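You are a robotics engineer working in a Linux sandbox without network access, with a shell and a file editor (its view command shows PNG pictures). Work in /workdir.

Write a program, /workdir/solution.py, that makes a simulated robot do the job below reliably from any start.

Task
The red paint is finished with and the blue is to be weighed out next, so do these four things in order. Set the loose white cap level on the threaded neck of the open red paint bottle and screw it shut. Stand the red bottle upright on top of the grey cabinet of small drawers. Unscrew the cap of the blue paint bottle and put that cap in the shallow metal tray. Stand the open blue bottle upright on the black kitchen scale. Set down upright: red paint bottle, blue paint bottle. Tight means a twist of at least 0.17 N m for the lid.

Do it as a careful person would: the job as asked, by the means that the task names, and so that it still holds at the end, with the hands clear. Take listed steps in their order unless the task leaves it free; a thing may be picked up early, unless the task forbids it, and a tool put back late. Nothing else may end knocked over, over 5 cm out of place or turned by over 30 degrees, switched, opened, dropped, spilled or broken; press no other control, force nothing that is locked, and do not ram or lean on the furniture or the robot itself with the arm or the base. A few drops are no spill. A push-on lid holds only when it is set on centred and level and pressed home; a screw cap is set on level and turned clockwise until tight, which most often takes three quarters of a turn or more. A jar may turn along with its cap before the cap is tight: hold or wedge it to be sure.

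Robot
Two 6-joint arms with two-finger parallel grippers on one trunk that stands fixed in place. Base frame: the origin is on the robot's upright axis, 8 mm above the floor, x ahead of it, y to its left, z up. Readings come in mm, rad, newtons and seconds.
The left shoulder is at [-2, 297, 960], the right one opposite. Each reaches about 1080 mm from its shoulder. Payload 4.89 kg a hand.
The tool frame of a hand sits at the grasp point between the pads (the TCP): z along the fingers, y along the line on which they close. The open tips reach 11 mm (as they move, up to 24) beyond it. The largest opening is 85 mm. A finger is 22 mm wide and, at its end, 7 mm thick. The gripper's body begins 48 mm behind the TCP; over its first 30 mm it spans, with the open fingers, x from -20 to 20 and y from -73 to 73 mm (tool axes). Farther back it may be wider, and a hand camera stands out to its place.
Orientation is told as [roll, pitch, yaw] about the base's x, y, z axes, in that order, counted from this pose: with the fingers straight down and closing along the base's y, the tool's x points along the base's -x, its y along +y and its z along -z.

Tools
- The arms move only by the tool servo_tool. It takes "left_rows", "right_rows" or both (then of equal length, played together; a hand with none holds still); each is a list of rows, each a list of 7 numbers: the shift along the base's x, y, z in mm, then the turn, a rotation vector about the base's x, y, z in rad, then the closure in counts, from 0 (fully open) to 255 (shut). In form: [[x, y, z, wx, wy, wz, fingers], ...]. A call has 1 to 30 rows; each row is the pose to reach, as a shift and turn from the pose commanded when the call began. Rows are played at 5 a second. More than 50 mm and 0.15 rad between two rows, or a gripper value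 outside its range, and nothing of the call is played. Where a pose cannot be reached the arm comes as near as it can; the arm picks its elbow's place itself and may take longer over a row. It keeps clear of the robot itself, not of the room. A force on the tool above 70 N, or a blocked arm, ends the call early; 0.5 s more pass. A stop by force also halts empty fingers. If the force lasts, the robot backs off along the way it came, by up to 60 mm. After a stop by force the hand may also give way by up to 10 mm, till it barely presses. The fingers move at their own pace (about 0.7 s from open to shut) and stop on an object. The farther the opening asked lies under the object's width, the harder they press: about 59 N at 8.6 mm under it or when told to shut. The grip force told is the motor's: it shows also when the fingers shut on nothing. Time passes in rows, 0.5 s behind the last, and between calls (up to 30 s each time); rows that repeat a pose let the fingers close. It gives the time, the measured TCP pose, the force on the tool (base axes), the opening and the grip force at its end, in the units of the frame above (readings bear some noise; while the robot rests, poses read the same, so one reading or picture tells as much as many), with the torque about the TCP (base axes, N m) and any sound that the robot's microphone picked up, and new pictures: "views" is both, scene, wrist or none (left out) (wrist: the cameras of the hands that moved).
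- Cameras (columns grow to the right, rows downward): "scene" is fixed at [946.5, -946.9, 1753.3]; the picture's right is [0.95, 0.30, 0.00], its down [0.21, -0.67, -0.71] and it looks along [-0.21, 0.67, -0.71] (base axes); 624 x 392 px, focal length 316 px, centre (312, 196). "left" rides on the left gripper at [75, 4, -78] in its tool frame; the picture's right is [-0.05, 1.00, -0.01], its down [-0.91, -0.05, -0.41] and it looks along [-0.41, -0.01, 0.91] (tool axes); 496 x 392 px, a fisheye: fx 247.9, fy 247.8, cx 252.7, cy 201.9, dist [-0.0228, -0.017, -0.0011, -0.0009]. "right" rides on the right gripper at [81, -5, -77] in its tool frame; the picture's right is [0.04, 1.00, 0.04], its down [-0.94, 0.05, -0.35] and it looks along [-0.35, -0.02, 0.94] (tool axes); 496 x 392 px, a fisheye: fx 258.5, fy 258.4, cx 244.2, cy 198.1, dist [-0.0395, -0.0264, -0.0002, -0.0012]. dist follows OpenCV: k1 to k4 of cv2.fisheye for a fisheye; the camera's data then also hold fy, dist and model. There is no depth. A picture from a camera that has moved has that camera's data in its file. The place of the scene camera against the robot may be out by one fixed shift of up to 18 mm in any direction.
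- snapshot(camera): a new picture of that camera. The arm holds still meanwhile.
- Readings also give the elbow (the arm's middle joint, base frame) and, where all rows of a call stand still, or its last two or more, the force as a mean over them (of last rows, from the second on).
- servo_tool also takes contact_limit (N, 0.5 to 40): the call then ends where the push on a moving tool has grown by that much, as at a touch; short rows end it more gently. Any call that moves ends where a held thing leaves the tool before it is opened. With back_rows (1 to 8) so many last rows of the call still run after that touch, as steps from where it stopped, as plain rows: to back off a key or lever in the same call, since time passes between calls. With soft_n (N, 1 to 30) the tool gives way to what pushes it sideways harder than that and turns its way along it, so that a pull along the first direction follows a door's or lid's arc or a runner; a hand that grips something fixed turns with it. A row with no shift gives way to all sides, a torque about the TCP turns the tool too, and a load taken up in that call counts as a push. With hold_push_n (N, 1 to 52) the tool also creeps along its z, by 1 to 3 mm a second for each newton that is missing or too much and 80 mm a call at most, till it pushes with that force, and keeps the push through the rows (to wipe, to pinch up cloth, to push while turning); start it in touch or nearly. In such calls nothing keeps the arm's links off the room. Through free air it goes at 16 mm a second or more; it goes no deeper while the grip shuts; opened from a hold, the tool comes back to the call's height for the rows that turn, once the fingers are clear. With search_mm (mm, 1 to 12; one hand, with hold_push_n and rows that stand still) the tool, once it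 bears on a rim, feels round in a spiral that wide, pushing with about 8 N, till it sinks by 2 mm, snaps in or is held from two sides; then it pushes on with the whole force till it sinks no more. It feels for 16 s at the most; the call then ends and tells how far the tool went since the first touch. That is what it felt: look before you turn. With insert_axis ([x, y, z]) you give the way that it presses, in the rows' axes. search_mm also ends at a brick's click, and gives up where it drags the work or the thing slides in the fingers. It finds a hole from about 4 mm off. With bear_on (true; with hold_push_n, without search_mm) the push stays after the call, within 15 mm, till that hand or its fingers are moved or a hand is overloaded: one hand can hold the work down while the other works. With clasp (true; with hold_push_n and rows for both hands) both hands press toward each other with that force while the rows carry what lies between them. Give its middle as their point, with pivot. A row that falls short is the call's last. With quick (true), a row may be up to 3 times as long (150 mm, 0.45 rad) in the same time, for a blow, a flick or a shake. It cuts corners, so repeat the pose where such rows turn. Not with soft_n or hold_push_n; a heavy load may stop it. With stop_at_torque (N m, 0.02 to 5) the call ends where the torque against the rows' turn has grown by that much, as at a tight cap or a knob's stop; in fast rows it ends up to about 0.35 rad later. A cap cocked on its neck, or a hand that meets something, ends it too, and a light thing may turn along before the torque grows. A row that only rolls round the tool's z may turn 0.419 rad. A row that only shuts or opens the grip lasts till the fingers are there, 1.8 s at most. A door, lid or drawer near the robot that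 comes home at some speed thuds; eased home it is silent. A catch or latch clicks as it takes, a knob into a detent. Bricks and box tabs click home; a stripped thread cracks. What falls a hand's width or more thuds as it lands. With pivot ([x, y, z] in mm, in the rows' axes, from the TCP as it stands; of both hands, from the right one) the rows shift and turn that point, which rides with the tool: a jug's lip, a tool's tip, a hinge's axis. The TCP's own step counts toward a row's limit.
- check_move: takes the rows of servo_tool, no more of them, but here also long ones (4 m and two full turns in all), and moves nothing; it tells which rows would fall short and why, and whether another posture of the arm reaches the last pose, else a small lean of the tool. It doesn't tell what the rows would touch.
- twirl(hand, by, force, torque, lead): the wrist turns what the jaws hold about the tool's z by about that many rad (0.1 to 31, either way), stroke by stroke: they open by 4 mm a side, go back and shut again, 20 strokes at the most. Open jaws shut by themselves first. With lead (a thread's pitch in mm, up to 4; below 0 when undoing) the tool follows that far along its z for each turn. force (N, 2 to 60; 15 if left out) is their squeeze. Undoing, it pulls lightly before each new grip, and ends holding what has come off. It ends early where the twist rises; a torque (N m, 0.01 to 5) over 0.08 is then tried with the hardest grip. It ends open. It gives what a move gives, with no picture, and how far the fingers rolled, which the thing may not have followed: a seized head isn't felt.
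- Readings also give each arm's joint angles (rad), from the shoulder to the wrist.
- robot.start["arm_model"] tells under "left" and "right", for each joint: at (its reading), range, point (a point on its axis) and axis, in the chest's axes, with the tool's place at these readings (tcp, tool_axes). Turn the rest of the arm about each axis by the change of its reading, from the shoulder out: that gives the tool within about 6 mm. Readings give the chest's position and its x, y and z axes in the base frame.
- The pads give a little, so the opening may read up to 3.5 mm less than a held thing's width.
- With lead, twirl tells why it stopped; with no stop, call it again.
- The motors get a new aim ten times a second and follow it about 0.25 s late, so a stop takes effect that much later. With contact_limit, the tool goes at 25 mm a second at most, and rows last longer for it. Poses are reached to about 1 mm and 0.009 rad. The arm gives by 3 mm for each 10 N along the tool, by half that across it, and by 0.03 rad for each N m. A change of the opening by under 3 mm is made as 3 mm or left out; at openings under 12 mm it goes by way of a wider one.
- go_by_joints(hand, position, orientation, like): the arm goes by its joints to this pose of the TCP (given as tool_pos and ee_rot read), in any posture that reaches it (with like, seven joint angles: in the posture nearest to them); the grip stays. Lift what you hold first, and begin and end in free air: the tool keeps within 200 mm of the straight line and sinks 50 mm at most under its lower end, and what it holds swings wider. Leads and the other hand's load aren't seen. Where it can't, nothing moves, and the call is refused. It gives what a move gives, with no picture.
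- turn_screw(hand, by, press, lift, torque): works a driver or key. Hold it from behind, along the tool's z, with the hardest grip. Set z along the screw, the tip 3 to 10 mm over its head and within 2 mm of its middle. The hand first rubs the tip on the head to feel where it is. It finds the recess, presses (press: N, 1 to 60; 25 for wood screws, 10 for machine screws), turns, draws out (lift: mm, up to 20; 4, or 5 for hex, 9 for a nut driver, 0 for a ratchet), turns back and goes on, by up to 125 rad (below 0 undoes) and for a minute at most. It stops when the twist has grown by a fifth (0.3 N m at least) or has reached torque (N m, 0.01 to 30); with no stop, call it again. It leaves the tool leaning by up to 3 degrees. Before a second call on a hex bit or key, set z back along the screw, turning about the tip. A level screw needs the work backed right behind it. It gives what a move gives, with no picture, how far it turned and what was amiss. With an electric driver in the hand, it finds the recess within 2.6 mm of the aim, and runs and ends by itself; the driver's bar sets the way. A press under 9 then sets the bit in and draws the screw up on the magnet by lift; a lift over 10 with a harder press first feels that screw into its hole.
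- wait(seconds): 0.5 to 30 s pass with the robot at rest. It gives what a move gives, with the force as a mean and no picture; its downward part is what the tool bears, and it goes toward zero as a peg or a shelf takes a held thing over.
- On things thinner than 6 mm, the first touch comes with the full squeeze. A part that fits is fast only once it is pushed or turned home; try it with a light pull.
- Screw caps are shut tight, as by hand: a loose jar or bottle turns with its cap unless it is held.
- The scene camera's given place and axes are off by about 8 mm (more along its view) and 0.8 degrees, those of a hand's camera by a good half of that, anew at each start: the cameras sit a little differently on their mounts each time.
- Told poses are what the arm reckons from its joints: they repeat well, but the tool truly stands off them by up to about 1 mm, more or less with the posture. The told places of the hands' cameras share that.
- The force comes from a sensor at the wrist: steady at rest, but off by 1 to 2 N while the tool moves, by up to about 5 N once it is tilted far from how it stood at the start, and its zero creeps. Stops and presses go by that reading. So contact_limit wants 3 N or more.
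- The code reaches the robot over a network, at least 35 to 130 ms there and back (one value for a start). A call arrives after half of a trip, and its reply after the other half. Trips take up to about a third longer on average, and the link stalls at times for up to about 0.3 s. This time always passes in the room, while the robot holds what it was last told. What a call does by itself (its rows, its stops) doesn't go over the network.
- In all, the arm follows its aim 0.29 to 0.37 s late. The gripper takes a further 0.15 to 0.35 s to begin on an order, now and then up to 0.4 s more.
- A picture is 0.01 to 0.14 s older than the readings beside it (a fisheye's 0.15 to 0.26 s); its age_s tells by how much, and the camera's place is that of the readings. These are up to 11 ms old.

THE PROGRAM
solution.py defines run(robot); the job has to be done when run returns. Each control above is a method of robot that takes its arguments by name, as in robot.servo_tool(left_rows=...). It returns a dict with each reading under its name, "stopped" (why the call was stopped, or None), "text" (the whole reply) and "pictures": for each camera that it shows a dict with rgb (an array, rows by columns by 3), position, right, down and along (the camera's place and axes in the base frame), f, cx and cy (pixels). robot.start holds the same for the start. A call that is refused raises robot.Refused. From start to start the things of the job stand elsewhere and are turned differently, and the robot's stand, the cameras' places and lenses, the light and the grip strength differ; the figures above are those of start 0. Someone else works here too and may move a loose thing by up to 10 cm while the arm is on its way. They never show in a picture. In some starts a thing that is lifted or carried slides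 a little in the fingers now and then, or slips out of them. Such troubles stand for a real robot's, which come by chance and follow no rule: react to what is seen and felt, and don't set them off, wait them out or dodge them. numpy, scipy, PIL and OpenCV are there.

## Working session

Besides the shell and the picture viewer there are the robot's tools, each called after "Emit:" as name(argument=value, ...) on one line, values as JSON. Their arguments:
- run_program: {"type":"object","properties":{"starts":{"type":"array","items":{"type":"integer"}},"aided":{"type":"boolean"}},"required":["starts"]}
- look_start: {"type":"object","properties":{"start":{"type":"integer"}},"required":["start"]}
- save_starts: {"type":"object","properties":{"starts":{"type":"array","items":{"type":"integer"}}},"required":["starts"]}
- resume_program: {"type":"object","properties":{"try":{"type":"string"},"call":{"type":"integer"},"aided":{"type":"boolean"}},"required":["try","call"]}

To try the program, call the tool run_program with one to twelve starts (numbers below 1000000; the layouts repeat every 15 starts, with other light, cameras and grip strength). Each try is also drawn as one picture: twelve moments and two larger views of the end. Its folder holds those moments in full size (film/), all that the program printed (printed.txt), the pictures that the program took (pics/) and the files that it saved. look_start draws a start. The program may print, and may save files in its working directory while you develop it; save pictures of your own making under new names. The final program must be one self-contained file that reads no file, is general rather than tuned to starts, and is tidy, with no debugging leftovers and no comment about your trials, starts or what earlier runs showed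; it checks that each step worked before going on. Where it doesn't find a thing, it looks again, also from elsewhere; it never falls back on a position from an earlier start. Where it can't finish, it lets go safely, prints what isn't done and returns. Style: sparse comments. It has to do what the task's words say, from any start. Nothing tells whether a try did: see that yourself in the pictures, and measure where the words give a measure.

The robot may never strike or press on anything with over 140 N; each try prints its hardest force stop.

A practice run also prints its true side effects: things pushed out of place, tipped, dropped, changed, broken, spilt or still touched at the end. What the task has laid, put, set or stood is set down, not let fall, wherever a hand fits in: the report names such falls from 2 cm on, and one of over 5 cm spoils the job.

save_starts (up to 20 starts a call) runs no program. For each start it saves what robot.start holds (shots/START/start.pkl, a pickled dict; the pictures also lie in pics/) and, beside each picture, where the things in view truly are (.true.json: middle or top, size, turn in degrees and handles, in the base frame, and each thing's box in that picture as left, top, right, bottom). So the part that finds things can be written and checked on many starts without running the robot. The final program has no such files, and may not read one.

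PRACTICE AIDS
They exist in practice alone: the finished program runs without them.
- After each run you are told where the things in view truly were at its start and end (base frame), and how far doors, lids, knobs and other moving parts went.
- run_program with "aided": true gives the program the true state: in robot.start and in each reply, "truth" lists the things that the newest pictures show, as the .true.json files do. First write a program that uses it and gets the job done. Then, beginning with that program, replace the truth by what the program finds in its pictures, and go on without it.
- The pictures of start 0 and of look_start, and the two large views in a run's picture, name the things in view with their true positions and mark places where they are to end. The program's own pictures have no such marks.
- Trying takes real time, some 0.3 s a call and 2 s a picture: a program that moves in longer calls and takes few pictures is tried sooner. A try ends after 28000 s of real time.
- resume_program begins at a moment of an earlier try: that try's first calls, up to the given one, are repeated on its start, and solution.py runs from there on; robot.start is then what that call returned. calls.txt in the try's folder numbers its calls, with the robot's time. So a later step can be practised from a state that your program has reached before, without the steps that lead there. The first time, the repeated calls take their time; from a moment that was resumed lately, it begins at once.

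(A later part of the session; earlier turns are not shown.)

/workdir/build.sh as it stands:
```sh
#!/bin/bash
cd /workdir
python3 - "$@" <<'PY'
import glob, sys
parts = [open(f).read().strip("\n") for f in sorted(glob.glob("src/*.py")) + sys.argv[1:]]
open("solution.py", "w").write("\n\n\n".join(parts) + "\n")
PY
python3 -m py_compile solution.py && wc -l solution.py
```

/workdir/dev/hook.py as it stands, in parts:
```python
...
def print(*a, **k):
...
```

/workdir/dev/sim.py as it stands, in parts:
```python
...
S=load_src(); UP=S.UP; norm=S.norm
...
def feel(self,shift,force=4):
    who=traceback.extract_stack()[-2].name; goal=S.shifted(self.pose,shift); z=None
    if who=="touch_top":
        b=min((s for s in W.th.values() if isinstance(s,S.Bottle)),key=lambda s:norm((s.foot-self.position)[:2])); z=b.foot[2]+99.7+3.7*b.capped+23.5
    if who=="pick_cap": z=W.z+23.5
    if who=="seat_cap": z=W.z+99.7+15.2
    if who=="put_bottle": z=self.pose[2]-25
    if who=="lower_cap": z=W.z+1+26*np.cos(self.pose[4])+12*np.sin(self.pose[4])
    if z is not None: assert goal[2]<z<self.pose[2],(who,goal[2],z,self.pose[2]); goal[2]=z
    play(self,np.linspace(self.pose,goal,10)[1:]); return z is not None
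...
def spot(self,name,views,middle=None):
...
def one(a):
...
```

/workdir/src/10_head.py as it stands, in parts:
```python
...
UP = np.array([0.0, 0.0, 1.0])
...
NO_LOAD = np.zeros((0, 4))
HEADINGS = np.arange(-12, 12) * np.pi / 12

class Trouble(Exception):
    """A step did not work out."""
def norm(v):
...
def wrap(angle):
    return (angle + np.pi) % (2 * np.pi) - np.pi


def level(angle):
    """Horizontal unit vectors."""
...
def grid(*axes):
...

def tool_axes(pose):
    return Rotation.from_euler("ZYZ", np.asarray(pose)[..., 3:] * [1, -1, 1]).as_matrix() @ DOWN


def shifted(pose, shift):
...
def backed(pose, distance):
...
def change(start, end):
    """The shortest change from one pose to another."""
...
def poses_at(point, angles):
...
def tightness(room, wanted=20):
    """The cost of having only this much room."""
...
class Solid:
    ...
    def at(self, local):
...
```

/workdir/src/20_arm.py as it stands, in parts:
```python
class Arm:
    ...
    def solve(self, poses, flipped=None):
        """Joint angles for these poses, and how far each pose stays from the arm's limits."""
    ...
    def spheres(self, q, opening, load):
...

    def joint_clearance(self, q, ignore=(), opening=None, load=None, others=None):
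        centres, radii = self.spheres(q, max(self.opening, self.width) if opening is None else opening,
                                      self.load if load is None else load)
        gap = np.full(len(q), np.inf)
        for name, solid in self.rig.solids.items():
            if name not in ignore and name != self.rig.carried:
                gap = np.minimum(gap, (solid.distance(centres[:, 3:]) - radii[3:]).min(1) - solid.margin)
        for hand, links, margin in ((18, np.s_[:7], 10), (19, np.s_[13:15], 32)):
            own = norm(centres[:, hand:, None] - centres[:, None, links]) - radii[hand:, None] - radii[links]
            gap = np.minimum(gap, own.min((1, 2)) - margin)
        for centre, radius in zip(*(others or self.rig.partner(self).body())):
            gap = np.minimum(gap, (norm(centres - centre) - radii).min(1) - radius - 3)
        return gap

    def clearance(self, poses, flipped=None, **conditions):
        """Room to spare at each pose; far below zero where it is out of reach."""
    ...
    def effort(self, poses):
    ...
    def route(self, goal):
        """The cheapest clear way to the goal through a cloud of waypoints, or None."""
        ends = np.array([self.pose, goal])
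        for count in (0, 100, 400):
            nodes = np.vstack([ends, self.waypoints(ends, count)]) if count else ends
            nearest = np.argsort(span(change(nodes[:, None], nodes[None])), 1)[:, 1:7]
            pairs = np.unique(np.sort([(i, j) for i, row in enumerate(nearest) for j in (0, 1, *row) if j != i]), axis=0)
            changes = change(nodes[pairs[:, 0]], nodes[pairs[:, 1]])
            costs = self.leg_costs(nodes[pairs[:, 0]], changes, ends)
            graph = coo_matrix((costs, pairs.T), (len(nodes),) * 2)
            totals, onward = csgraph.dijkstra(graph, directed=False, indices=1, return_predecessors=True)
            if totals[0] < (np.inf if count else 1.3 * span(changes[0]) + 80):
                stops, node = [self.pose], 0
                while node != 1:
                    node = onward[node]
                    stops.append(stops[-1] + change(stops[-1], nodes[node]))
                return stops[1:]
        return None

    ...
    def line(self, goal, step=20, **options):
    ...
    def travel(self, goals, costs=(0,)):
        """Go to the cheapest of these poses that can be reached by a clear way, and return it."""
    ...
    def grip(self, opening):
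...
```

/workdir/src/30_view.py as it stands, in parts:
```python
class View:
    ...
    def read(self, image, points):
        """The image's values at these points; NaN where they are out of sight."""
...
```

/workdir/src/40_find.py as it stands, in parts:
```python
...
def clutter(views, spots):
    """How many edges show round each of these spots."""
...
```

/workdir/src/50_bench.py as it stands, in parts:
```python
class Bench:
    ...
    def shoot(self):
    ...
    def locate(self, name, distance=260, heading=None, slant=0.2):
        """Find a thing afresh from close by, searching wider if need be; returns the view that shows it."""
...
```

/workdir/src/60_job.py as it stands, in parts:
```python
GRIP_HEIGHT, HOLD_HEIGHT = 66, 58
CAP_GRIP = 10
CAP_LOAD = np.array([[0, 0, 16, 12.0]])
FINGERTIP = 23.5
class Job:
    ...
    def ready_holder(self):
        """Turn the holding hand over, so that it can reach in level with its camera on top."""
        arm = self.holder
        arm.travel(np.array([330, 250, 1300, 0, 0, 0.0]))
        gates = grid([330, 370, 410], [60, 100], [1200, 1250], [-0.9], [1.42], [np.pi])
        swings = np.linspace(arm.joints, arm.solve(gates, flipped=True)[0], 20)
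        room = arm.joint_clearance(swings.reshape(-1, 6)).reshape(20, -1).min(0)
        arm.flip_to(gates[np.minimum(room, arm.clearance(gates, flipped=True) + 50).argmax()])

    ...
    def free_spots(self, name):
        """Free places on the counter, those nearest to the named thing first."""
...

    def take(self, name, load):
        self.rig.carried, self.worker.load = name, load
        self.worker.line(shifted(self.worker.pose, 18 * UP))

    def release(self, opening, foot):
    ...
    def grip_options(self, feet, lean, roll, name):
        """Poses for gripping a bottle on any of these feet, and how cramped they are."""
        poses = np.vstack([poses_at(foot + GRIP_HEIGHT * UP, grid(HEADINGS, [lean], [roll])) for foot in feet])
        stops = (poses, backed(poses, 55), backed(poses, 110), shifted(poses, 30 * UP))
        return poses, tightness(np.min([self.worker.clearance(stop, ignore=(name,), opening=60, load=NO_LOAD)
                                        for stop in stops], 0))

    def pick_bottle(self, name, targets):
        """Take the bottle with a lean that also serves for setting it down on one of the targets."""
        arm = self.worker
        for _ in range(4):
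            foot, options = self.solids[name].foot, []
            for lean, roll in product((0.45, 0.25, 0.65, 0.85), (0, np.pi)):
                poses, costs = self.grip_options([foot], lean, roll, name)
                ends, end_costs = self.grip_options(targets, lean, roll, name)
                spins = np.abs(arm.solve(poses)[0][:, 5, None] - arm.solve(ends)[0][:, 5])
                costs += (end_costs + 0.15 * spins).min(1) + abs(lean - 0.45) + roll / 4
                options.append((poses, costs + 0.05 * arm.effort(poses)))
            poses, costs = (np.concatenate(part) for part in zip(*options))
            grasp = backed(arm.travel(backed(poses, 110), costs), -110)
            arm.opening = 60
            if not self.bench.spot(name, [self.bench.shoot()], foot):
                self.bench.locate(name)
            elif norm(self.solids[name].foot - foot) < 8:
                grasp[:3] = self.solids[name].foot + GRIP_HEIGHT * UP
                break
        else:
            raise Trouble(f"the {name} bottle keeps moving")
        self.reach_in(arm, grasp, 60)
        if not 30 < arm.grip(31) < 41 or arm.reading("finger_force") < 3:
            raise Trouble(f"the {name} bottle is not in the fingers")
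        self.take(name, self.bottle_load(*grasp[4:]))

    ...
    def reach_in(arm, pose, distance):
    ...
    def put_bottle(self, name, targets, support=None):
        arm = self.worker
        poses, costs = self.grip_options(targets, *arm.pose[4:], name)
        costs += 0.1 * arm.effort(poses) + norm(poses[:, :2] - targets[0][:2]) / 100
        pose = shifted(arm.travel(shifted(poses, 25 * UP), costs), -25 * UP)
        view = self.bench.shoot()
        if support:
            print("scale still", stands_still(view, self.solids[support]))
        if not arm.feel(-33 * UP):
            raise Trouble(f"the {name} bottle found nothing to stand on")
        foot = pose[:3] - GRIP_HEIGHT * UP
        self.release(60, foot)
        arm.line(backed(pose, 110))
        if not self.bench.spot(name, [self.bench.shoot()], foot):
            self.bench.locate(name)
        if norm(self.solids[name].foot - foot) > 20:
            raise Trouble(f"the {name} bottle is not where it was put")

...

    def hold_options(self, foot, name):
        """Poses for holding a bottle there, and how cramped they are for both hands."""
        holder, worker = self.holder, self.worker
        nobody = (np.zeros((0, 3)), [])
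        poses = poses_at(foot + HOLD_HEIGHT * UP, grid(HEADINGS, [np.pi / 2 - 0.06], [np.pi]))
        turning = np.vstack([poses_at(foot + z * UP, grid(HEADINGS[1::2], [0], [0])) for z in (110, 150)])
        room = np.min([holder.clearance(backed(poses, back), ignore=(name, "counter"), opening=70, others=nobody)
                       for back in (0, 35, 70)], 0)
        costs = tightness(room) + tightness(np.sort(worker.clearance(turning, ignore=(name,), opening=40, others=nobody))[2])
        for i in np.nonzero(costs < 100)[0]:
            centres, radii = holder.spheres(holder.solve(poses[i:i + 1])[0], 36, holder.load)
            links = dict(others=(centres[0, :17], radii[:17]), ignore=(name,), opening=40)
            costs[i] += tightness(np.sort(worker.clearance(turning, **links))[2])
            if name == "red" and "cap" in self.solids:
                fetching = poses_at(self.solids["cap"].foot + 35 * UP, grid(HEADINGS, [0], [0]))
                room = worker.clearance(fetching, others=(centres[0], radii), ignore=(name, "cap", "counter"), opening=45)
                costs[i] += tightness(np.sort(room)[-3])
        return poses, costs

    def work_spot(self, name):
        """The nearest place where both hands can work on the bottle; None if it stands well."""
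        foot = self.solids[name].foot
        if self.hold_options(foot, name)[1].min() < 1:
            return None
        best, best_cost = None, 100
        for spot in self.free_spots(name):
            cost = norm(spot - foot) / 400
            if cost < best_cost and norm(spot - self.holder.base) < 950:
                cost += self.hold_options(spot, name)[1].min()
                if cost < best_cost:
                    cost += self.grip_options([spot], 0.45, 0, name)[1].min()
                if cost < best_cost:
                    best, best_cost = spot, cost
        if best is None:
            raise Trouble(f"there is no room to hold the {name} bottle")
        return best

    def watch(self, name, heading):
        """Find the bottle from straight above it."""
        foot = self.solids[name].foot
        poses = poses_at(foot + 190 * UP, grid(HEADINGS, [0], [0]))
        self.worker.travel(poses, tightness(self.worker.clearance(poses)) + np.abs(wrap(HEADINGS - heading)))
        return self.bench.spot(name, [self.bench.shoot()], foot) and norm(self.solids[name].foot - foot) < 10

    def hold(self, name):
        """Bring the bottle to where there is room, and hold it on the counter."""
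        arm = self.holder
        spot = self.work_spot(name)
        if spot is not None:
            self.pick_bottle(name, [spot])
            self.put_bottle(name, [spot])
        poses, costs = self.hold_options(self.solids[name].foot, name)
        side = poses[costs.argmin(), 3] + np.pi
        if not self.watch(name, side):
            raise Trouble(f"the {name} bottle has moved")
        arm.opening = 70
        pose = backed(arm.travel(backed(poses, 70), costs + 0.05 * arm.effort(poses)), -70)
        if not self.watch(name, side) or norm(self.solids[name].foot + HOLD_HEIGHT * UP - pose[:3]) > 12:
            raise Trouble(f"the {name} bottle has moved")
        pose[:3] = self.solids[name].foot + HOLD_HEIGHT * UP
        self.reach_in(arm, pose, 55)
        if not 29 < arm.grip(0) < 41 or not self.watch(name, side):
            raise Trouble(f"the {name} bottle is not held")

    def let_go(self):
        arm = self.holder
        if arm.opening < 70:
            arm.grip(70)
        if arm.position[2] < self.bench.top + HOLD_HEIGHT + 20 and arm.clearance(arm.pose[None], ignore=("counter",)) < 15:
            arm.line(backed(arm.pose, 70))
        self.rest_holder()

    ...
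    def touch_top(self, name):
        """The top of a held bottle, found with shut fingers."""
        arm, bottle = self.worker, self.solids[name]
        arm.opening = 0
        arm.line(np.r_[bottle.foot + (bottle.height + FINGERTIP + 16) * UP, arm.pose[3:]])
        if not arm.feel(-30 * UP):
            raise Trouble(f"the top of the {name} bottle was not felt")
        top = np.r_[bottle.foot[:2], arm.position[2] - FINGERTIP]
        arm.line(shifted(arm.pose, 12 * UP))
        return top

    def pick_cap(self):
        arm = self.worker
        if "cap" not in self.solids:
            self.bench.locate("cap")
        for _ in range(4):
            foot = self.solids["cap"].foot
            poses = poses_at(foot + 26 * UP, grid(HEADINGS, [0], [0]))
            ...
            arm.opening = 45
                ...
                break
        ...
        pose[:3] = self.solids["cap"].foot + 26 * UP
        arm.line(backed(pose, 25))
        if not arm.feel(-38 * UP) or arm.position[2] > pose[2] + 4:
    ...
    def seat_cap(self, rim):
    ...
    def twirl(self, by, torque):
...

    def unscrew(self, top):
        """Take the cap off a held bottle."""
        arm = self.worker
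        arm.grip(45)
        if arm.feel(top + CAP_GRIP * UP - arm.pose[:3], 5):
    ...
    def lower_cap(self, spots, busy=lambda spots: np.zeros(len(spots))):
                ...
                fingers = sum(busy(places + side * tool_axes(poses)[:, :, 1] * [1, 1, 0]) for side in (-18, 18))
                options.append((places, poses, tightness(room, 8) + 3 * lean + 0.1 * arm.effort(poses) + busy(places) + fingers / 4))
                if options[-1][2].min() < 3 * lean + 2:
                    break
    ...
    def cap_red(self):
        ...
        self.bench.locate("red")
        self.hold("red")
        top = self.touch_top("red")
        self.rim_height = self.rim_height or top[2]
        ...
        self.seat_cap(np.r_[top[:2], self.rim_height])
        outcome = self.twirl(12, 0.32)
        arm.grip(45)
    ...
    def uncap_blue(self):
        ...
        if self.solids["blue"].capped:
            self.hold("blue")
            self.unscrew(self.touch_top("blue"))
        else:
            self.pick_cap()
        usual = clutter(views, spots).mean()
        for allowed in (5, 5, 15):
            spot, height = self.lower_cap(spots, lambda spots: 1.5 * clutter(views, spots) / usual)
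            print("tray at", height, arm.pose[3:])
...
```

```bash
cd /workdir; cat > dev/ed.py <<'EOF'
def sub(f, a, b, n=1):
    f='/workdir/src/'+f; s=open(f).read(); assert s.count(a)>=1, (f,a); open(f,'w').write(s.replace(a,b) if n==0 else s.replace(a,b,n))
def cut(f, a, b, new):
    f='/workdir/src/'+f; s=open(f).read(); i=s.index(a); j=s.index(b,i) if b else len(s); open(f,'w').write(s[:i]+new+s[j:])
EOF
cd dev; python3 - <<'EOF'
from ed import *
sub('10_head.py','return (angle + np.pi) % (2 * np.pi) - np.pi','return angle - 2 * np.pi * np.round(angle / (2 * np.pi))')
sub('20_arm.py','''                    node = onward[node]
                    stops.append(stops[-1] + change(stops[-1], nodes[node]))''','''                    stops.append(stops[-1] + change(nodes[node], nodes[onward[node]]))
                    node = onward[node]''')
cut('60_job.py','    def pick_bottle(','        self.reach_in(arm, grasp, 60)','''    def pick_bottle(self, name, targets):
        """Take the bottle with a lean that also serves for setting it down on one of the targets."""
        def options(foot):
            for lean, roll in product((0.45, 0.25, 0.65, 0.85), (0, np.pi)):
                grasps, costs = self.grip_options([foot], lean, roll, name)
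                ends, end_costs = self.grip_options(targets, lean, roll, name)
                spins = np.abs(arm.solve(grasps)[0][:, 5, None] - arm.solve(ends)[0][:, 5])
                yield grasps, costs + (end_costs + 0.15 * spins).min(1) + abs(lean - 0.45) + roll / 4

        arm = self.worker
        grasp = self.hover(name, 60, lambda foot: joined(options(foot)))
''')
sub('60_job.py','''    def take(self''','''    def hover(self, name, opening, options):
        """Stand off from the best grasp till the thing is seen to keep still there; returns that grasp."""
        arm, blind = self.worker, []
        arm.grip(opening)
        for _ in range(5):
            foot = self.solids[name].foot
            grasps, costs = options(foot)
            costs += 0.05 * arm.effort(grasps) + sum(3 * (np.abs(wrap(grasps[:, 3] - heading)) < 0.8) for heading in blind)
            grasp = backed(arm.travel(backed(grasps, STAND_OFF), costs), -STAND_OFF)
            if not self.bench.spot(name, [self.bench.shoot()], foot):
                blind.append(grasp[3])
                self.bench.locate(name)
            elif norm(self.solids[name].foot - foot) < 8:
                return shifted(grasp, self.solids[name].foot - foot)
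        raise Trouble(f"{name}: not seen in front of the fingers")

    def take(self''')
sub('60_job.py','CAP_GRIP = 10\n','STAND_OFF = 110\nCAP_GRIP = 10\n')
sub('60_job.py','backed(poses, 55), backed(poses, 110)','backed(poses, STAND_OFF / 2), backed(poses, STAND_OFF)')
sub('60_job.py','arm.line(backed(pose, 110))','arm.line(backed(pose, STAND_OFF))')
sub('10_head.py','def tool_axes(','''def joined(options):
    return [np.concatenate(part) for part in zip(*options)]


def tool_axes(''')
sub('60_job.py','(np.concatenate(part) for part in zip(*options))','joined(options)',0)
cut('60_job.py','    def pick_cap(','        arm.line(backed(pose, 25))','''    def cap_options(self, foot, **conditions):
        poses = poses_at(foot + 26 * UP, grid(HEADINGS, [0], [0]))
        room = np.min([self.worker.clearance(backed(poses, back), ignore=("cap", "counter"), opening=40, **conditions)
                       for back in (0, 35, 70, STAND_OFF)], 0)
        return poses, tightness(room)

    def pick_cap(self):
        arm = self.worker
        if "cap" not in self.solids:
            self.bench.locate("cap")
        pose = self.hover("cap", 40, self.cap_options)
''')
cut('60_job.py','                fetching = poses_at(','        return poses, costs\n\n    def work_spot','''                held = np.vstack([centres[0], foot + [[0], [40], [80]] * UP]), np.r_[radii, 25, 25, 25]
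                costs[i] += np.sort(self.cap_options(self.solids["cap"].foot, others=held, ignore=(name,))[1])[2]
''')
sub('60_job.py','def cap_options(self, foot, **conditions):','def cap_options(self, foot, ignore=(), others=None):')
sub('60_job.py','ignore=("cap", "counter"), opening=40, **conditions)','ignore=("cap", "counter", *ignore), opening=40, others=others)')
sub('60_job.py','''                if options[-1][2].min() < 3 * lean + 2:''','''                if options[-1][2].min() < 3 * lean + 1.2:''')
sub('60_job.py','''        usual = clutter(views, spots).mean()
''','''        least, usual = np.percentile(clutter(views, spots), [0, 50])
''')
sub('60_job.py','1.5 * clutter(views, spots) / usual','(clutter(views, spots) - least) / (usual - least)')
sub('60_job.py','+ fingers / 4))','+ fingers / 6))')
EOF
export OMP_NUM_THREADS=1 OPENBLAS_NUM_THREADS=1; time python3 sim.py all 1,2
```

```text
2 seed 2002 cap rows 969 carry 75 out -83 cpu 20 uncap_blue: the right hand has no clear way | Not done: putting the blue bottle's cap in the tray; standing the blue bottle on the scale
11 seed 11002 cap rows 482 carry 0 out 0 cpu 11 cap_red: there is no room to hold the red bottle | Not done: screwing the cap on the red bottle; standing the red bottle on the cabinet; putting the blue bottle'
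14 seed 14002 cap rows 441 carry 0 out 0 cpu 11 cap_red: there is no room to hold the red bottle | Not done: screwing the cap on the red bottle; standing the red bottle on the cabinet; putting the blue bottle'
25 of 28 clean
real	3m43.453s
user	7m10.081s
sys	0m7.273s
```

```bash
cd /workdir; ./build.sh dev/hook.py; cd dev; export OMP_NUM_THREADS=1; python3 dbg.py 2 2002 1; cat > dbg2.py <<'EOF'
import sim, sys
from sim import *
_ws=S.Job.work_spot
def ws(self,name):
    try: return _ws(self,name)
    except S.Trouble:
        import matplotlib; matplotlib.use("Agg"); import matplotlib.pyplot as plt
        sp=self.free_spots(name); c=np.array([self.hold_options(s,name)[1].min() for s in sp])
        cap=self.solids.pop("cap"); c2=np.array([self.hold_options(s,name)[1].min() for s in sp]); self.solids["cap"]=cap
        plt.figure(figsize=(6,6)); plt.scatter(sp[:,0],sp[:,1],c=np.minimum(c2,5),s=60); plt.colorbar(); plt.scatter(*sp[c<100,:2].T,c="r",s=8)
        for k,s in self.solids.items():
            if k in("wall","mast"): continue
            a=S.level(np.linspace(0,6.3,30))*s.radius+s.foot if s.radius else s.at(np.array([(-1,-1,0),(1,-1,0),(1,1,0),(-1,1,0),(-1,-1,0)])*[*s.half,0])
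            plt.plot(a[:,0],a[:,1],"k"); plt.text(*s.foot[:2],k)
        plt.axis("equal"); plt.savefig("/workdir/tmp/m.png",dpi=90); raise SystemExit
S.Job.work_spot=ws
print(sim.one((int(sys.argv[1]),int(sys.argv[2])))[0])
EOF
python3 dbg2.py 11 11002
```

```text
1433 solution.py
2 seed 2002 cap rows 969 carry 75 out -83 cpu 20 uncap_blue: the right hand has no clear way | Not done: putting the blue bottle's cap in the tray; standing the blue bottle on the scale
11 seed 11002 cap rows 159 carry 0 out 0 cpu 2 CRASH l", line 1110, in work_spot | sol.Trouble: there is no room to hold the red bottle |   File "/workdir/dev/sim.py", line 99, in one |     try: S.run(W) |   File "sol", line 1347, in run |   File "sol", line 1326, in attempt |   File "sol", line 1249, in cap_red |   File "sol", line 1123, in hold |   File "/workdir/dev/dbg2.py", line 7, in ws | ModuleNotFoundError: No module named 'matplotlib'FAIL ['hold', 'pick_bottle', 'hover'] from [ 454.01 -487.51 1002.39   -2.09   -0.3     0.  ] ({'spare': 0.56, 'self': 53, 'partner': 53}, array([-0.71, -0.27,  2.18,  1.85,  1.28,  1.38]))
   cost 1000.1 [ 508.14 -327.68  971.05   -1.31    0.45    0.  ] ({'spare': 0.6, 'cabinet': -40, 'self': 27, 'partner': 27}, array([0.14, 0.02, 2.09, 2.17, 2.02, 1.43]))
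   cost 1000.1 [ 520.52 -326.05  971.05   -1.57    0.45    0.  ] ({'spare': 0.6, 'cabinet': -60, 'self': 27, 'partner': 27}, array([0.14, 0.09, 1.98, 2.  , 2.02, 1.72]))
   cost 1000.1 [ 532.91 -327.68  971.05   -1.83    0.45    0.  ] ({'spare': 0.61, 'cabinet': -77, 'self': 28, 'partner': 28}, array([0.12, 0.16, 1.86, 1.85, 1.99, 1.99]))
   shelf[40.  0.] mast[-60.   0.] cabinet[ 637. -396.] counter[ 545. -660.] wall[1251. -591.] scale[ 493. -735.] tray[ 548. -990.] red[ 627. -397.] blue[ 521. -374.] green[ 752. -988.] orange[ 738. -849.] sand[ 725. -788.]
```

View /workdir/tmp/m.png

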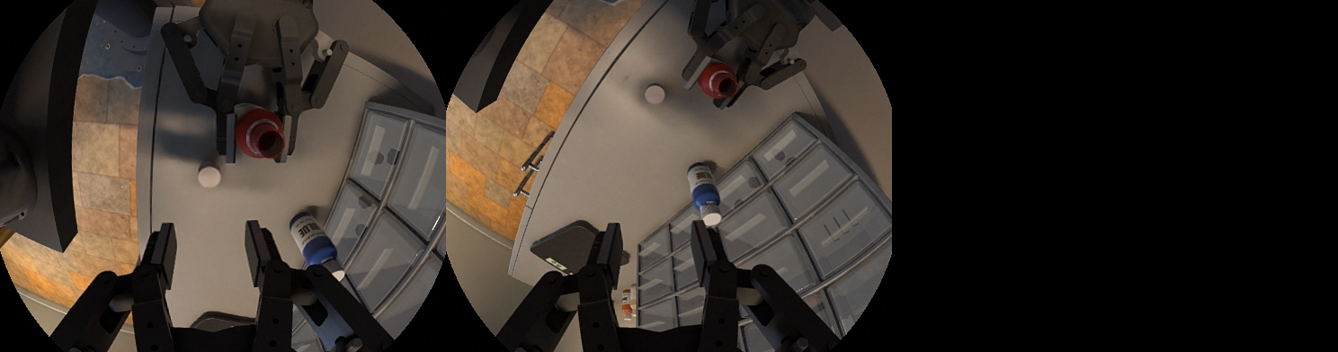

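```bash
cd /workdir/dev; export OMP_NUM_THREADS=1; cat > dbg2.py <<'EOF'
import sim, sys, cv2
from sim import *
_ws=S.Job.work_spot
def plot(job,sp,c,c2):
    im=np.full((560,560,3),255,np.uint8); o=job.solids["counter"].foot[:2]; P=lambda p:np.int32(np.stack([280-(p[...,1]-o[1])*.5,280-(p[...,0]-o[0])*.5],-1))
    for s,a,b in zip(sp,c,c2):
        cv2.circle(im,tuple(P(s).tolist()),5,(200,200,200) if b>100 else (0,int(max(0,220-70*b)),0),-1)
        if a<100: cv2.circle(im,tuple(P(s).tolist()),2,(0,0,255),-1)
    for k,s in job.solids.items():
        if k in("wall","mast"): continue
        a=S.level(np.linspace(0,6.3,30))*s.radius+s.foot if s.radius else s.at(np.array([(-1,-1,0),(1,-1,0),(1,1,0),(-1,1,0),(-1,-1,0)])*[*s.half,0])
        cv2.polylines(im,[P(a)],False,(0,0,0)); cv2.putText(im,k,tuple(P(s.foot).tolist()),0,0.4,(200,0,0))
    cv2.imwrite("/workdir/tmp/m.png",im)
def ws(self,name):
    try: return _ws(self,name)
    except S.Trouble:
        sp=self.free_spots(name); c=np.array([self.hold_options(s,name)[1].min() for s in sp])
        cap=self.solids.pop("cap"); c2=np.array([self.hold_options(s,name)[1].min() for s in sp]); self.solids["cap"]=cap
        plot(self,sp,c,c2); print(self.cap_options(cap.foot)[1].round(1),file=sys.stderr); raise SystemExit
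S.Job.work_spot=ws
print(sim.one((int(sys.argv[1]),int(sys.argv[2])))[0])
EOF
python3 dbg2.py 11 11002
cat > dbg3.py <<'EOF'
import sim, sys
from sim import *
def why(arm,pose,**c):
    q,sp=arm.solve(pose[None]); out={"spare":6+120*float(sp[0])}; no=(np.zeros((0,3)),[])
    keep=dict(arm.rig.solids); own=arm.joint_clearance(q,ignore=tuple(keep),others=no,**c)[0]; out["self"]=own
    for k in keep:
        if k!="blue": out[k]=arm.joint_clearance(q,ignore=tuple(x for x in keep if x!=k),others=no,**c)[0]+1e-3
    k=min(out,key=out.get); return f"{k[:4]}{out[k]:.0f}"
_pb=S.Job.pick_bottle
def pb(self,name,t):
    if name=="blue":
        f=self.solids[name].foot
        for lean in (0.45,0.65,0.85,1.05):
          for roll in (0,np.pi):
            for h in np.arange(-3,5)*np.pi/12:
                p=np.r_[f+66*UP,h,lean,roll]
                print(lean,round(roll),round(h,2),[why(self.worker,S.backed(p,b),opening=60) for b in (0,55,110)],file=sys.stderr) if round(h,2) in(-0.52,0,0.52) else 0
        raise SystemExit
    _pb(self,name,t)
S.Job.pick_bottle=pb
sim.one((2,2002))
EOF
python3 dbg3.py
```

```text
[   0.     0.  1000.     0.7    0.     0.     0.     0.     0.     0.     0.     0.     0.     0.     0.     0.     0.     0.     0.     0.     0.     0.     0.     0. ]
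0.45 0 -0.52 ['cabi-16', 'cabi3', 'cabi23']
0.45 0 0.0 ['cabi-1', 'cabi23', 'spar37']
0.45 0 0.52 ['cabi-12', 'cabi10', 'cabi31']
0.45 3 -0.52 ['cabi-35', 'cabi-16', 'cabi4']
0.45 3 0.0 ['cabi-42', 'cabi-19', 'cabi5']
0.45 3 0.52 ['cabi-39', 'cabi-17', 'cabi4']
0.65 0 -0.52 ['cabi-18', 'cabi10', 'spar30']
0.65 0 0.0 ['cabi-3', 'spar14', 'spar13']
0.65 0 0.52 ['cabi-13', 'cabi17', 'spar25']
0.65 3 -0.52 ['cabi-18', 'cabi10', 'spar30']
0.65 3 0.0 ['cabi-18', 'spar14', 'spar13']
0.65 3 0.52 ['cabi-16', 'cabi14', 'spar25']
0.85 0 -0.52 ['cabi-19', 'cabi15', 'spar17']
0.85 0 0.0 ['cabi-4', 'spar-3', 'spar-11']
0.85 0 0.52 ['cabi-14', 'spar6', 'spar7']
0.85 3 -0.52 ['cabi-19', 'cabi15', 'spar17']
0.85 3 0.0 ['cabi-4', 'spar-3', 'spar-11']
0.85 3 0.52 ['cabi-14', 'spar6', 'spar7']
1.05 0 -0.52 ['cabi-19', 'spar18', 'spar11']
1.05 0 0.0 ['cabi-5', 'self-20', 'self-50']
1.05 0 0.52 ['cabi-15', 'spar-8', 'spar-5']
1.05 3 -0.52 ['cabi-19', 'spar18', 'spar11']
1.05 3 0.0 ['cabi-5', 'self-20', 'self-50']
1.05 3 0.52 ['cabi-15', 'spar-8', 'spar-5']
```

View /workdir/tmp/m.png

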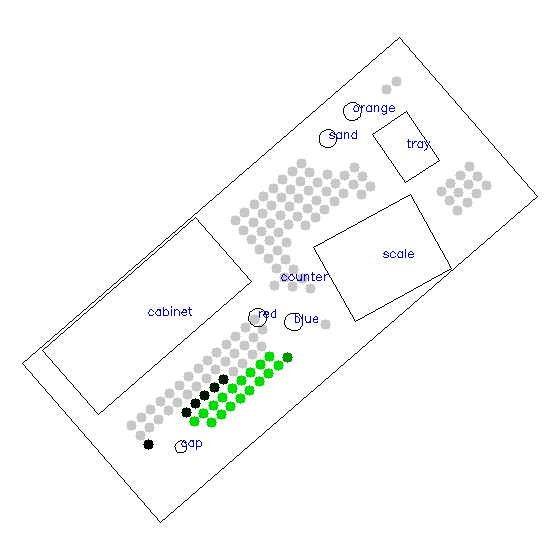

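```bash
cd /workdir/dev; python3 - <<'EOF'
from ed import *
cut('60_job.py','    def hold_options(','    def watch(','''    def hold_options(self, foot, name):
        """Poses for holding a bottle there, how cramped they are for both hands, and which would cover the loose cap."""
        holder, worker = self.holder, self.worker
        poses = poses_at(foot + HOLD_HEIGHT * UP, grid(HEADINGS, [np.pi / 2 - 0.06], [np.pi]))
        turning = np.vstack([poses_at(foot + z * UP, grid(HEADINGS[1::2], [0], [0])) for z in (110, 150)])
        room = np.min([holder.clearance(backed(poses, back), ignore=(name, "cap", "counter"), opening=70, others=NOBODY)
                       for back in (0, 35, 70)], 0)
        costs, covers = tightness(room), np.zeros(len(poses), bool)
        for i in np.nonzero(costs < 100)[0]:
            centres, radii = holder.spheres(holder.solve(poses[i:i + 1])[0], 70, NO_LOAD)
            links = centres[0, :17], radii[:17]
            costs[i] += tightness(np.sort(worker.clearance(turning, others=links, ignore=(name,), opening=40))[2])
            if costs[i] < 100 and "cap" in self.solids and self.rig.carried != "cap":
                held = np.vstack([centres[0], foot + [[0], [40], [80]] * UP]), np.r_[radii, 25, 25, 25]
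                covers[i] = np.sort(self.cap_options(self.solids["cap"].foot, (name,), held)[1])[2] > 1
        return poses, costs + 0.9 * covers, covers

    def make_room(self, name):
        """Carry the bottle to the nearest place where both hands can work on it, unless it stands well."""
        foot = self.solids[name].foot
        best, best_cost = foot, min(100, self.hold_options(foot, name)[1].min() - 1)
        for spot in self.free_spots(name):
            cost = norm(spot - foot) / 400
            if cost < best_cost and norm(spot - self.holder.base) < 950:
                cost += self.hold_options(spot, name)[1].min()
                if cost < best_cost:
                    cost += self.grip_options([spot], 0.45, 0, name)[1].min()
                if cost < best_cost:
                    best, best_cost = spot, cost
        if best_cost == 100:
            raise Trouble(f"there is no room to hold the {name} bottle")
        if best is not foot:
            self.pick_bottle(name, [best])
            self.put_bottle(name, [best])

''')
cut('60_job.py','    def watch(','        arm.opening = 70','''    def watch(self, name):
        """Check from straight above, and from across the holding hand, that the bottle has kept its place."""
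        foot = self.solids[name].foot
        holds, costs, _ = self.hold_options(foot, name)
        poses = poses_at(foot + 190 * UP, grid(HEADINGS, [0], [0]))
        facing = np.abs(wrap(HEADINGS - holds[costs.argmin(), 3] - np.pi))
        self.worker.travel(poses, tightness(self.worker.clearance(poses)) + facing + 0.15 * self.worker.effort(poses))
        if not self.bench.spot(name, [self.bench.shoot()], foot) or norm(self.solids[name].foot - foot) > 10:
            raise Trouble(f"the {name} bottle has moved")

    def hold(self, name):
        arm = self.holder
        poses, costs, _ = self.hold_options(self.solids[name].foot, name)
''')
cut('60_job.py','        arm.opening = 70','    def let_go(','''        pose = backed(arm.travel(backed(poses, 70), costs + 0.05 * arm.effort(poses)), -70)
        self.watch(name)
        pose[:3] = self.solids[name].foot + HOLD_HEIGHT * UP
        self.reach_in(arm, pose, 55)
        if not 29 < arm.grip(0) < 41:
            raise Trouble(f"the {name} bottle is not held")
        self.watch(name)

''')
sub('60_job.py','''        arm = self.holder
        arm.travel(np.array([330''','''        arm = self.holder
        arm.opening = 70
        arm.travel(np.array([330''')
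sub('10_head.py','HEADINGS = np','NOBODY = (np.zeros((0, 3)), np.zeros(0))\nHEADINGS = np')
cut('60_job.py','''        self.hold("red")
        top =''','        outcome = self.twirl(12','''        self.make_room("red")
        self.watch("red")
        top = self.touch_top("red")
        self.rim_height = self.rim_height or top[2]
        capped = top[2] > self.rim_height + 2
        _, costs, covers = self.hold_options(self.solids["red"].foot, "red")
        if covers[costs.argmin()] and not capped:
            self.pick_cap()
        self.watch("red")
        self.hold("red")
        if capped:
            self.unscrew("red")
        elif not self.rig.carried:
            self.pick_cap()
        self.seat_cap(np.r_[self.solids["red"].foot[:2], self.rim_height])
''')
sub('60_job.py','''            self.hold("blue")
            self.unscrew(self.touch_top("blue"))''','''            self.make_room("blue")
            self.watch("blue")
            self.hold("blue")
            self.unscrew("blue")''')
sub('60_job.py','''    def unscrew(self, top):
        """Take the cap off a held bottle."""
        arm = self.worker
''','''    def unscrew(self, name):
        """Take the cap off a held bottle."""
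        arm, top = self.worker, self.touch_top(name)
''')
sub('60_job.py','The top of a held bottle, found','The top of a bottle, found')
cut('60_job.py','        stops = (poses, backed(poses, STAND_OFF / 2)','    def pick_bottle','''        stops = ((poses, 7), (backed(poses, STAND_OFF / 2), 0), (backed(poses, STAND_OFF), 0), (shifted(poses, 25 * UP), 7))
        return poses, tightness(np.min([self.worker.clearance(stop, ignore=(name,), opening=56, load=NO_LOAD, leeway=leeway)
                                        for stop, leeway in stops], 0))

''')
sub('20_arm.py','def joint_clearance(self, q, ignore=(), opening=None, load=None, others=None):','def joint_clearance(self, q, ignore=(), opening=None, load=None, others=None, leeway=0):')
sub('20_arm.py','.min(1) - solid.margin)','.min(1) - max(0, solid.margin - leeway))')
sub('60_job.py','self.hover(name, 60,','self.hover(name, 56,')
sub('60_job.py','self.release(60, foot)','self.release(56, foot)')
EOF
sed -i 's/if who=="pick_cap"/if who=="pick_cap"/' sim.py
export OMP_NUM_THREADS=1 OPENBLAS_NUM_THREADS=1; time python3 sim.py 2,11,14,3 2 v; cd ..; ./build.sh dev/hook.py
```

```text
2 seed 2002 cap rows 866 carry 176 out -64 cpu 16 
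11 seed 11002 cap rows 855 carry 156 out -87 cpu 12 
14 seed 14002 cap rows 776 carry 145 out -74 cpu 14 
3 seed 3002 cap rows 773 carry 147 out -42 cpu 15 
4 of 4 clean
1437 solution.py
real	0m32.538s
user	0m56.799s
sys	0m1.195s
```

Emit:
run_program(starts=[4,5,6,9], aided=true)

```text
start 4: the program ran to its end; ended at 441 s after 138 calls; force stops 0; side effects: none; picture: runs/017_start4/film.png
truly, at the start (base frame, mm): red paint bottle middle [651.0, -259.0, 846.0], turned 7.0 degrees; small parts cabinet top top [761.0, -9.0, 1097.0], turned -50.0 degrees; blue paint bottle middle [745.0, -294.0, 846.0], turned -69.0 degrees; scrap tray middle [1002.0, -655.0, 808.0], turned 39.0 degrees; kitchen scale pan top [844.0, -416.0, 815.0], turned 36.0 degrees; top left small parts cabinet drawer middle [665.0, 100.0, 1045.0], slid to 0.0 (shut 0.0, open 125.0)
truly, at the end (base frame, mm): red paint bottle middle [756.0, -16.0, 1146.0], turned 36.0 degrees; small parts cabinet top top [761.0, -9.0, 1097.0], turned -50.0 degrees; blue paint bottle middle [845.0, -416.0, 864.0], turned -85.0 degrees; scrap tray middle [1003.0, -656.0, 808.0], turned 39.0 degrees; kitchen scale pan top [844.0, -416.0, 815.0], turned 36.0 degrees; kitchen scale middle [854.0, -431.0, 806.0], turned 36.0 degrees; kitchen scale tare button middle [949.0, -468.0, 816.0], slid to -0.0 (shut 0.0, open 2.0); lid middle [1016.0, -266.0, 891.0], turned -72.0 degrees; second right small parts cabinet drawer middle [850.0, -124.0, 972.0], slid to 0.0 (shut 0.0, open 125.0); lid middle [1058.0, -319.0, 891.0], turned -2.0 degrees; top right small parts cabinet drawer middle [850.0, -124.0, 1045.0], slid to 0.0 (shut 0.0, open 125.0); violet paint bottle middle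 [1016.0, -266.0, 846.0], turned -72.0 degrees; third right small parts cabinet drawer middle [850.0, -124.0, 899.0], slid to 0.0 (shut 0.0, open 125.0); sand paint bottle middle [1058.0, -319.0, 846.0], turned -2.0 degrees; lid middle [1105.0, -368.0, 891.0], turned -53.0 degrees; bottom right small parts cabinet drawer middle [850.0, -124.0, 826.0], slid to 0.0 (shut 0.0, open 125.0)
truly, parts that move: top left small parts cabinet drawer slides from 0 (shut) to 125 (open) mm: 0 at the start, 0 to 0 on the way, 0 at the end; second left small parts cabinet drawer slides from 0 (shut) to 125 (open) mm: -0 at the start, -0 to -0 on the way, -0 at the end; top second small parts cabinet drawer slides from 0 (shut) to 125 (open) mm: 0 at the start, 0 to 0 on the way, 0 at the end; third left small parts cabinet drawer slides from 0 (shut) to 125 (open) mm: 0 at the start, 0 to 0 on the way, 0 at the end; top third small parts cabinet drawer slides from 0 (shut) to 125 (open) mm: 0 at the start, 0 to 0 on the way, 0 at the end; second second small parts cabinet drawer slides from 0 (shut) to 125 (open) mm: 0 at the start, 0 to 0 on the way, 0 at the end; second third small parts cabinet drawer slides from 0 (shut) to 125 (open) mm: 0 at the start, 0 to 0 on the way, 0 at the end; top right small parts cabinet drawer slides from 0 (shut) to 125 (open) mm: 0 at the start, 0 to 0 on the way, 0 at the end
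Done.

start 5: the program ran to its end; ended at 491 s after 168 calls; force stops 0; side effects: red paint tipped; red paint was dropped, not set down; red paint bottle was let fall 15 cm into its place; picture: runs/017_start5/film.png
truly, at the start (base frame, mm): red paint bottle middle [527.0, -699.0, 855.0], turned 46.0 degrees; small parts cabinet top top [641.0, -420.0, 1106.0], turned -88.0 degrees; blue paint bottle middle [406.0, -598.0, 855.0], turned 92.0 degrees; scrap tray middle [469.0, -1117.0, 817.0], turned 73.0 degrees; kitchen scale pan top [421.0, -901.0, 824.0], turned 19.0 degrees; model brick middle [590.0, -383.0, 1040.0], turned 100.0 degrees; top second small parts cabinet drawer middle [634.0, -371.0, 1053.0], slid to 0.0 (shut 0.0, open 125.0); top third small parts cabinet drawer middle [638.0, -468.0, 1053.0], slid to 0.0 (shut 0.0, open 125.0); top left small parts cabinet drawer middle [631.0, -275.0, 1053.0], slid to 0.0 (shut 0.0, open 125.0); top right small parts cabinet drawer middle [641.0, -565.0, 1053.0], slid to 0.0 (shut 0.0, open 125.0); model brick middle [594.0, -480.0, 967.0], turned 79.0 degrees; second second small parts cabinet drawer middle [634.0, -371.0, 980.0], slid to 0.0 (shut 0.0, open 125.0); second third small parts cabinet drawer middle [638.0, -468.0, 980.0], slid to 0.0 (shut 0.0, open 125.0); lid middle [406.0, -598.0, 899.0], turned 92.0 degrees; second left small parts cabinet drawer middle [631.0, -275.0, 980.0], slid to -0.0 (shut 0.0, open 125.0); second right small parts cabinet drawer middle [641.0, -565.0, 980.0], slid to 0.0 (shut 0.0, open 125.0)
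truly, at the end (base frame, mm): red paint bottle middle [525.0, -646.0, 824.0], turned 139.0 degrees; small parts cabinet top top [641.0, -420.0, 1106.0], turned -88.0 degrees; blue paint bottle middle [406.0, -598.0, 855.0], turned 92.0 degrees; scrap tray middle [469.0, -1117.0, 817.0], turned 73.0 degrees; kitchen scale pan top [421.0, -901.0, 824.0], turned 19.0 degrees; lid middle [690.0, -1018.0, 899.0], turned -72.0 degrees; lid middle [680.0, -937.0, 899.0], turned -120.0 degrees; lid middle [684.0, -1154.0, 899.0], turned -126.0 degrees; kitchen scale tare button middle [507.0, -981.0, 825.0], slid to -0.0 (shut 0.0, open 2.0); lid middle [697.0, -871.0, 899.0], turned -56.0 degrees; foam offcut middle [470.0, -1082.0, 815.0], turned 170.0 degrees; orange paint bottle middle [690.0, -1018.0, 855.0], turned -72.0 degrees; sand paint bottle middle [680.0, -937.0, 855.0], turned -120.0 degrees; foam offcut middle [482.0, -1122.0, 815.0], turned 120.0 degrees; kitchen scale middle [427.0, -918.0, 815.0], turned 19.0 degrees; foam offcut middle [448.0, -1144.0, 815.0], turned 70.0 degrees
truly, parts that move: top second small parts cabinet drawer slides from 0 (shut) to 125 (open) mm: 0 at the start, 0 to 0 on the way, 0 at the end; top third small parts cabinet drawer slides from 0 (shut) to 125 (open) mm: 0 at the start, 0 to 0 on the way, 0 at the end; top left small parts cabinet drawer slides from 0 (shut) to 125 (open) mm: 0 at the start, 0 to 0 on the way, 0 at the end; top right small parts cabinet drawer slides from 0 (shut) to 125 (open) mm: 0 at the start, 0 to 0 on the way, 0 at the end; second second small parts cabinet drawer slides from 0 (shut) to 125 (open) mm: 0 at the start, 0 to 0 on the way, 0 at the end; second third small parts cabinet drawer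 slides from 0 (shut) to 125 (open) mm: 0 at the start, 0 to 0 on the way, 0 at the end; second left small parts cabinet drawer slides from 0 (shut) to 125 (open) mm: -0 at the start, -0 to -0 on the way, -0 at the end; second right small parts cabinet drawer slides from 0 (shut) to 125 (open) mm: 0 at the start, 0 to 0 on the way, 0 at the end
cap_red: the right hand was stopped: stopped in row 8 (right hand): the held thing left the tool; the commanded pose is now the measured one
cap_red: the red is not to be found
cap_red: the red is not to be found
cap_red: the red is not to be found
cap_red: the red is not to be found
Not done: screwing the cap on the red bottle; standing the red bottle on the cabinet; putting the blue bottle's cap in the tray; standing the blue bottle on the scale

start 6: the program ran to its end; ended at 450 s after 142 calls; force stops 0; side effects: none; picture: runs/017_start6/film.png
truly, at the start (base frame, mm): red paint bottle middle [679.0, -131.0, 842.0], turned -111.0 degrees; small parts cabinet top top [712.0, 145.0, 1093.0], turned -44.0 degrees; blue paint bottle middle [597.0, -113.0, 842.0], turned -140.0 degrees; scrap tray middle [1061.0, -503.0, 804.0], turned -140.0 degrees; kitchen scale pan top [867.0, -297.0, 811.0], turned 38.0 degrees; top left small parts cabinet drawer middle [603.0, 242.0, 1041.0], slid to 0.0 (shut 0.0, open 125.0); top second small parts cabinet drawer middle [673.0, 175.0, 1041.0], slid to 0.0 (shut 0.0, open 125.0); second left small parts cabinet drawer middle [603.0, 242.0, 968.0], slid to -0.0 (shut 0.0, open 125.0)
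truly, at the end (base frame, mm): red paint bottle middle [705.0, 135.0, 1142.0], turned -84.0 degrees; small parts cabinet top top [712.0, 145.0, 1093.0], turned -44.0 degrees; blue paint bottle middle [867.0, -297.0, 860.0], turned -170.0 degrees; scrap tray middle [1065.0, -500.0, 804.0], turned -140.0 degrees; kitchen scale pan top [867.0, -297.0, 811.0], turned 38.0 degrees; kitchen scale middle [878.0, -311.0, 802.0], turned 38.0 degrees; kitchen scale tare button middle [974.0, -344.0, 812.0], slid to -0.0 (shut 0.0, open 2.0); lid middle [1048.0, -126.0, 887.0], turned -2.0 degrees; top left small parts cabinet drawer middle [603.0, 242.0, 1041.0], slid to 0.0 (shut 0.0, open 125.0); lid middle [1096.0, -181.0, 887.0], turned -85.0 degrees; foam offcut middle [1059.0, -486.0, 803.0], turned -91.0 degrees; lid middle [1052.0, -506.0, 805.0], turned 36.0 degrees; violet paint bottle middle [1048.0, -126.0, 842.0], turned -2.0 degrees; sand paint bottle middle [1096.0, -181.0, 842.0], turned -85.0 degrees; foam offcut middle [1044.0, -528.0, 803.0], turned -43.0 degrees; lid middle [1153.0, -242.0, 887.0], turned -8.0 degrees
truly, parts that move: top left small parts cabinet drawer slides from 0 (shut) to 125 (open) mm: 0 at the start, 0 to 0 on the way, 0 at the end; top second small parts cabinet drawer slides from 0 (shut) to 125 (open) mm: 0 at the start, 0 to 0 on the way, 0 at the end; second left small parts cabinet drawer slides from 0 (shut) to 125 (open) mm: -0 at the start, -0 to -0 on the way, -0 at the end; second second small parts cabinet drawer slides from 0 (shut) to 125 (open) mm: 0 at the start, 0 to 0 on the way, 0 at the end; top third small parts cabinet drawer slides from 0 (shut) to 125 (open) mm: 0 at the start, 0 to 0 on the way, 0 at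 the end; third left small parts cabinet drawer slides from 0 (shut) to 125 (open) mm: 0 at the start, 0 to 0 on the way, 0 at the end; bottom left small parts cabinet drawer slides from 0 (shut) to 125 (open) mm: 0 at the start, 0 to 0 on the way, 0 at the end; second third small parts cabinet drawer slides from 0 (shut) to 125 (open) mm: 0 at the start, 0 to 0 on the way, 0 at the end
Done.

start 9: the program ran to its end; ended at 471 s after 147 calls; force stops 0; side effects: none; picture: runs/017_start9/film.png
truly, at the start (base frame, mm): red paint bottle middle [832.0, -234.0, 855.0], turned -127.0 degrees; small parts cabinet top top [796.0, 48.0, 1106.0], turned -48.0 degrees; blue paint bottle middle [668.0, -102.0, 855.0], turned -57.0 degrees; scrap tray middle [1133.0, -535.0, 817.0], turned -58.0 degrees; kitchen scale pan top [911.0, -401.0, 824.0], turned 53.0 degrees; top left small parts cabinet drawer middle [695.0, 153.0, 1054.0], slid to 0.0 (shut 0.0, open 125.0)
truly, at the end (base frame, mm): red paint bottle middle [789.0, 40.0, 1155.0], turned -113.0 degrees; small parts cabinet top top [796.0, 48.0, 1106.0], turned -48.0 degrees; blue paint bottle middle [910.0, -399.0, 873.0], turned -58.0 degrees; scrap tray middle [1133.0, -535.0, 817.0], turned -58.0 degrees; kitchen scale pan top [911.0, -401.0, 824.0], turned 53.0 degrees; kitchen scale middle [925.0, -412.0, 815.0], turned 53.0 degrees; kitchen scale tare button middle [1027.0, -419.0, 825.0], slid to -0.0 (shut 0.0, open 2.0); lid middle [1077.0, -239.0, 900.0], turned -79.0 degrees; lid middle [1122.0, -285.0, 900.0], turned -67.0 degrees; violet paint bottle middle [1077.0, -239.0, 855.0], turned -79.0 degrees; sand paint bottle middle [1122.0, -285.0, 855.0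], turned -67.0 degrees; second right small parts cabinet drawer middle [889.0, -64.0, 981.0], slid to 0.0 (shut 0.0, open 125.0); top right small parts cabinet drawer middle [889.0, -64.0, 1054.0], slid to 0.0 (shut 0.0, open 125.0); lid middle [1183.0, -330.0, 900.0], turned -70.0 degrees; third right small parts cabinet drawer middle [889.0, -64.0, 908.0], slid to 0.0 (shut 0.0, open 125.0); foam offcut middle [1124.0, -497.0, 816.0], turned -61.0 degrees
truly, parts that move: top left small parts cabinet drawer slides from 0 (shut) to 125 (open) mm: 0 at the start, 0 to 0 on the way, 0 at the end; second left small parts cabinet drawer slides from 0 (shut) to 125 (open) mm: -0 at the start, -0 to -0 on the way, -0 at the end; top second small parts cabinet drawer slides from 0 (shut) to 125 (open) mm: 0 at the start, 0 to 0 on the way, 0 at the end; top third small parts cabinet drawer slides from 0 (shut) to 125 (open) mm: 0 at the start, 0 to 0 on the way, 0 at the end; second second small parts cabinet drawer slides from 0 (shut) to 125 (open) mm: 0 at the start, 0 to 0 on the way, 0 at the end; second third small parts cabinet drawer slides from 0 (shut) to 125 (open) mm: 0 at the start, 0 to 0 on the way, 0 at the end; top right small parts cabinet drawer slides from 0 (shut) to 125 (open) mm: 0 at the start, 0 to 0 on the way, 0 at the end; third second small parts cabinet drawer slides from 0 (shut) to 125 (open) mm: 0 at the start, 0 to 0 on the way, 0 at the end
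Done.
```

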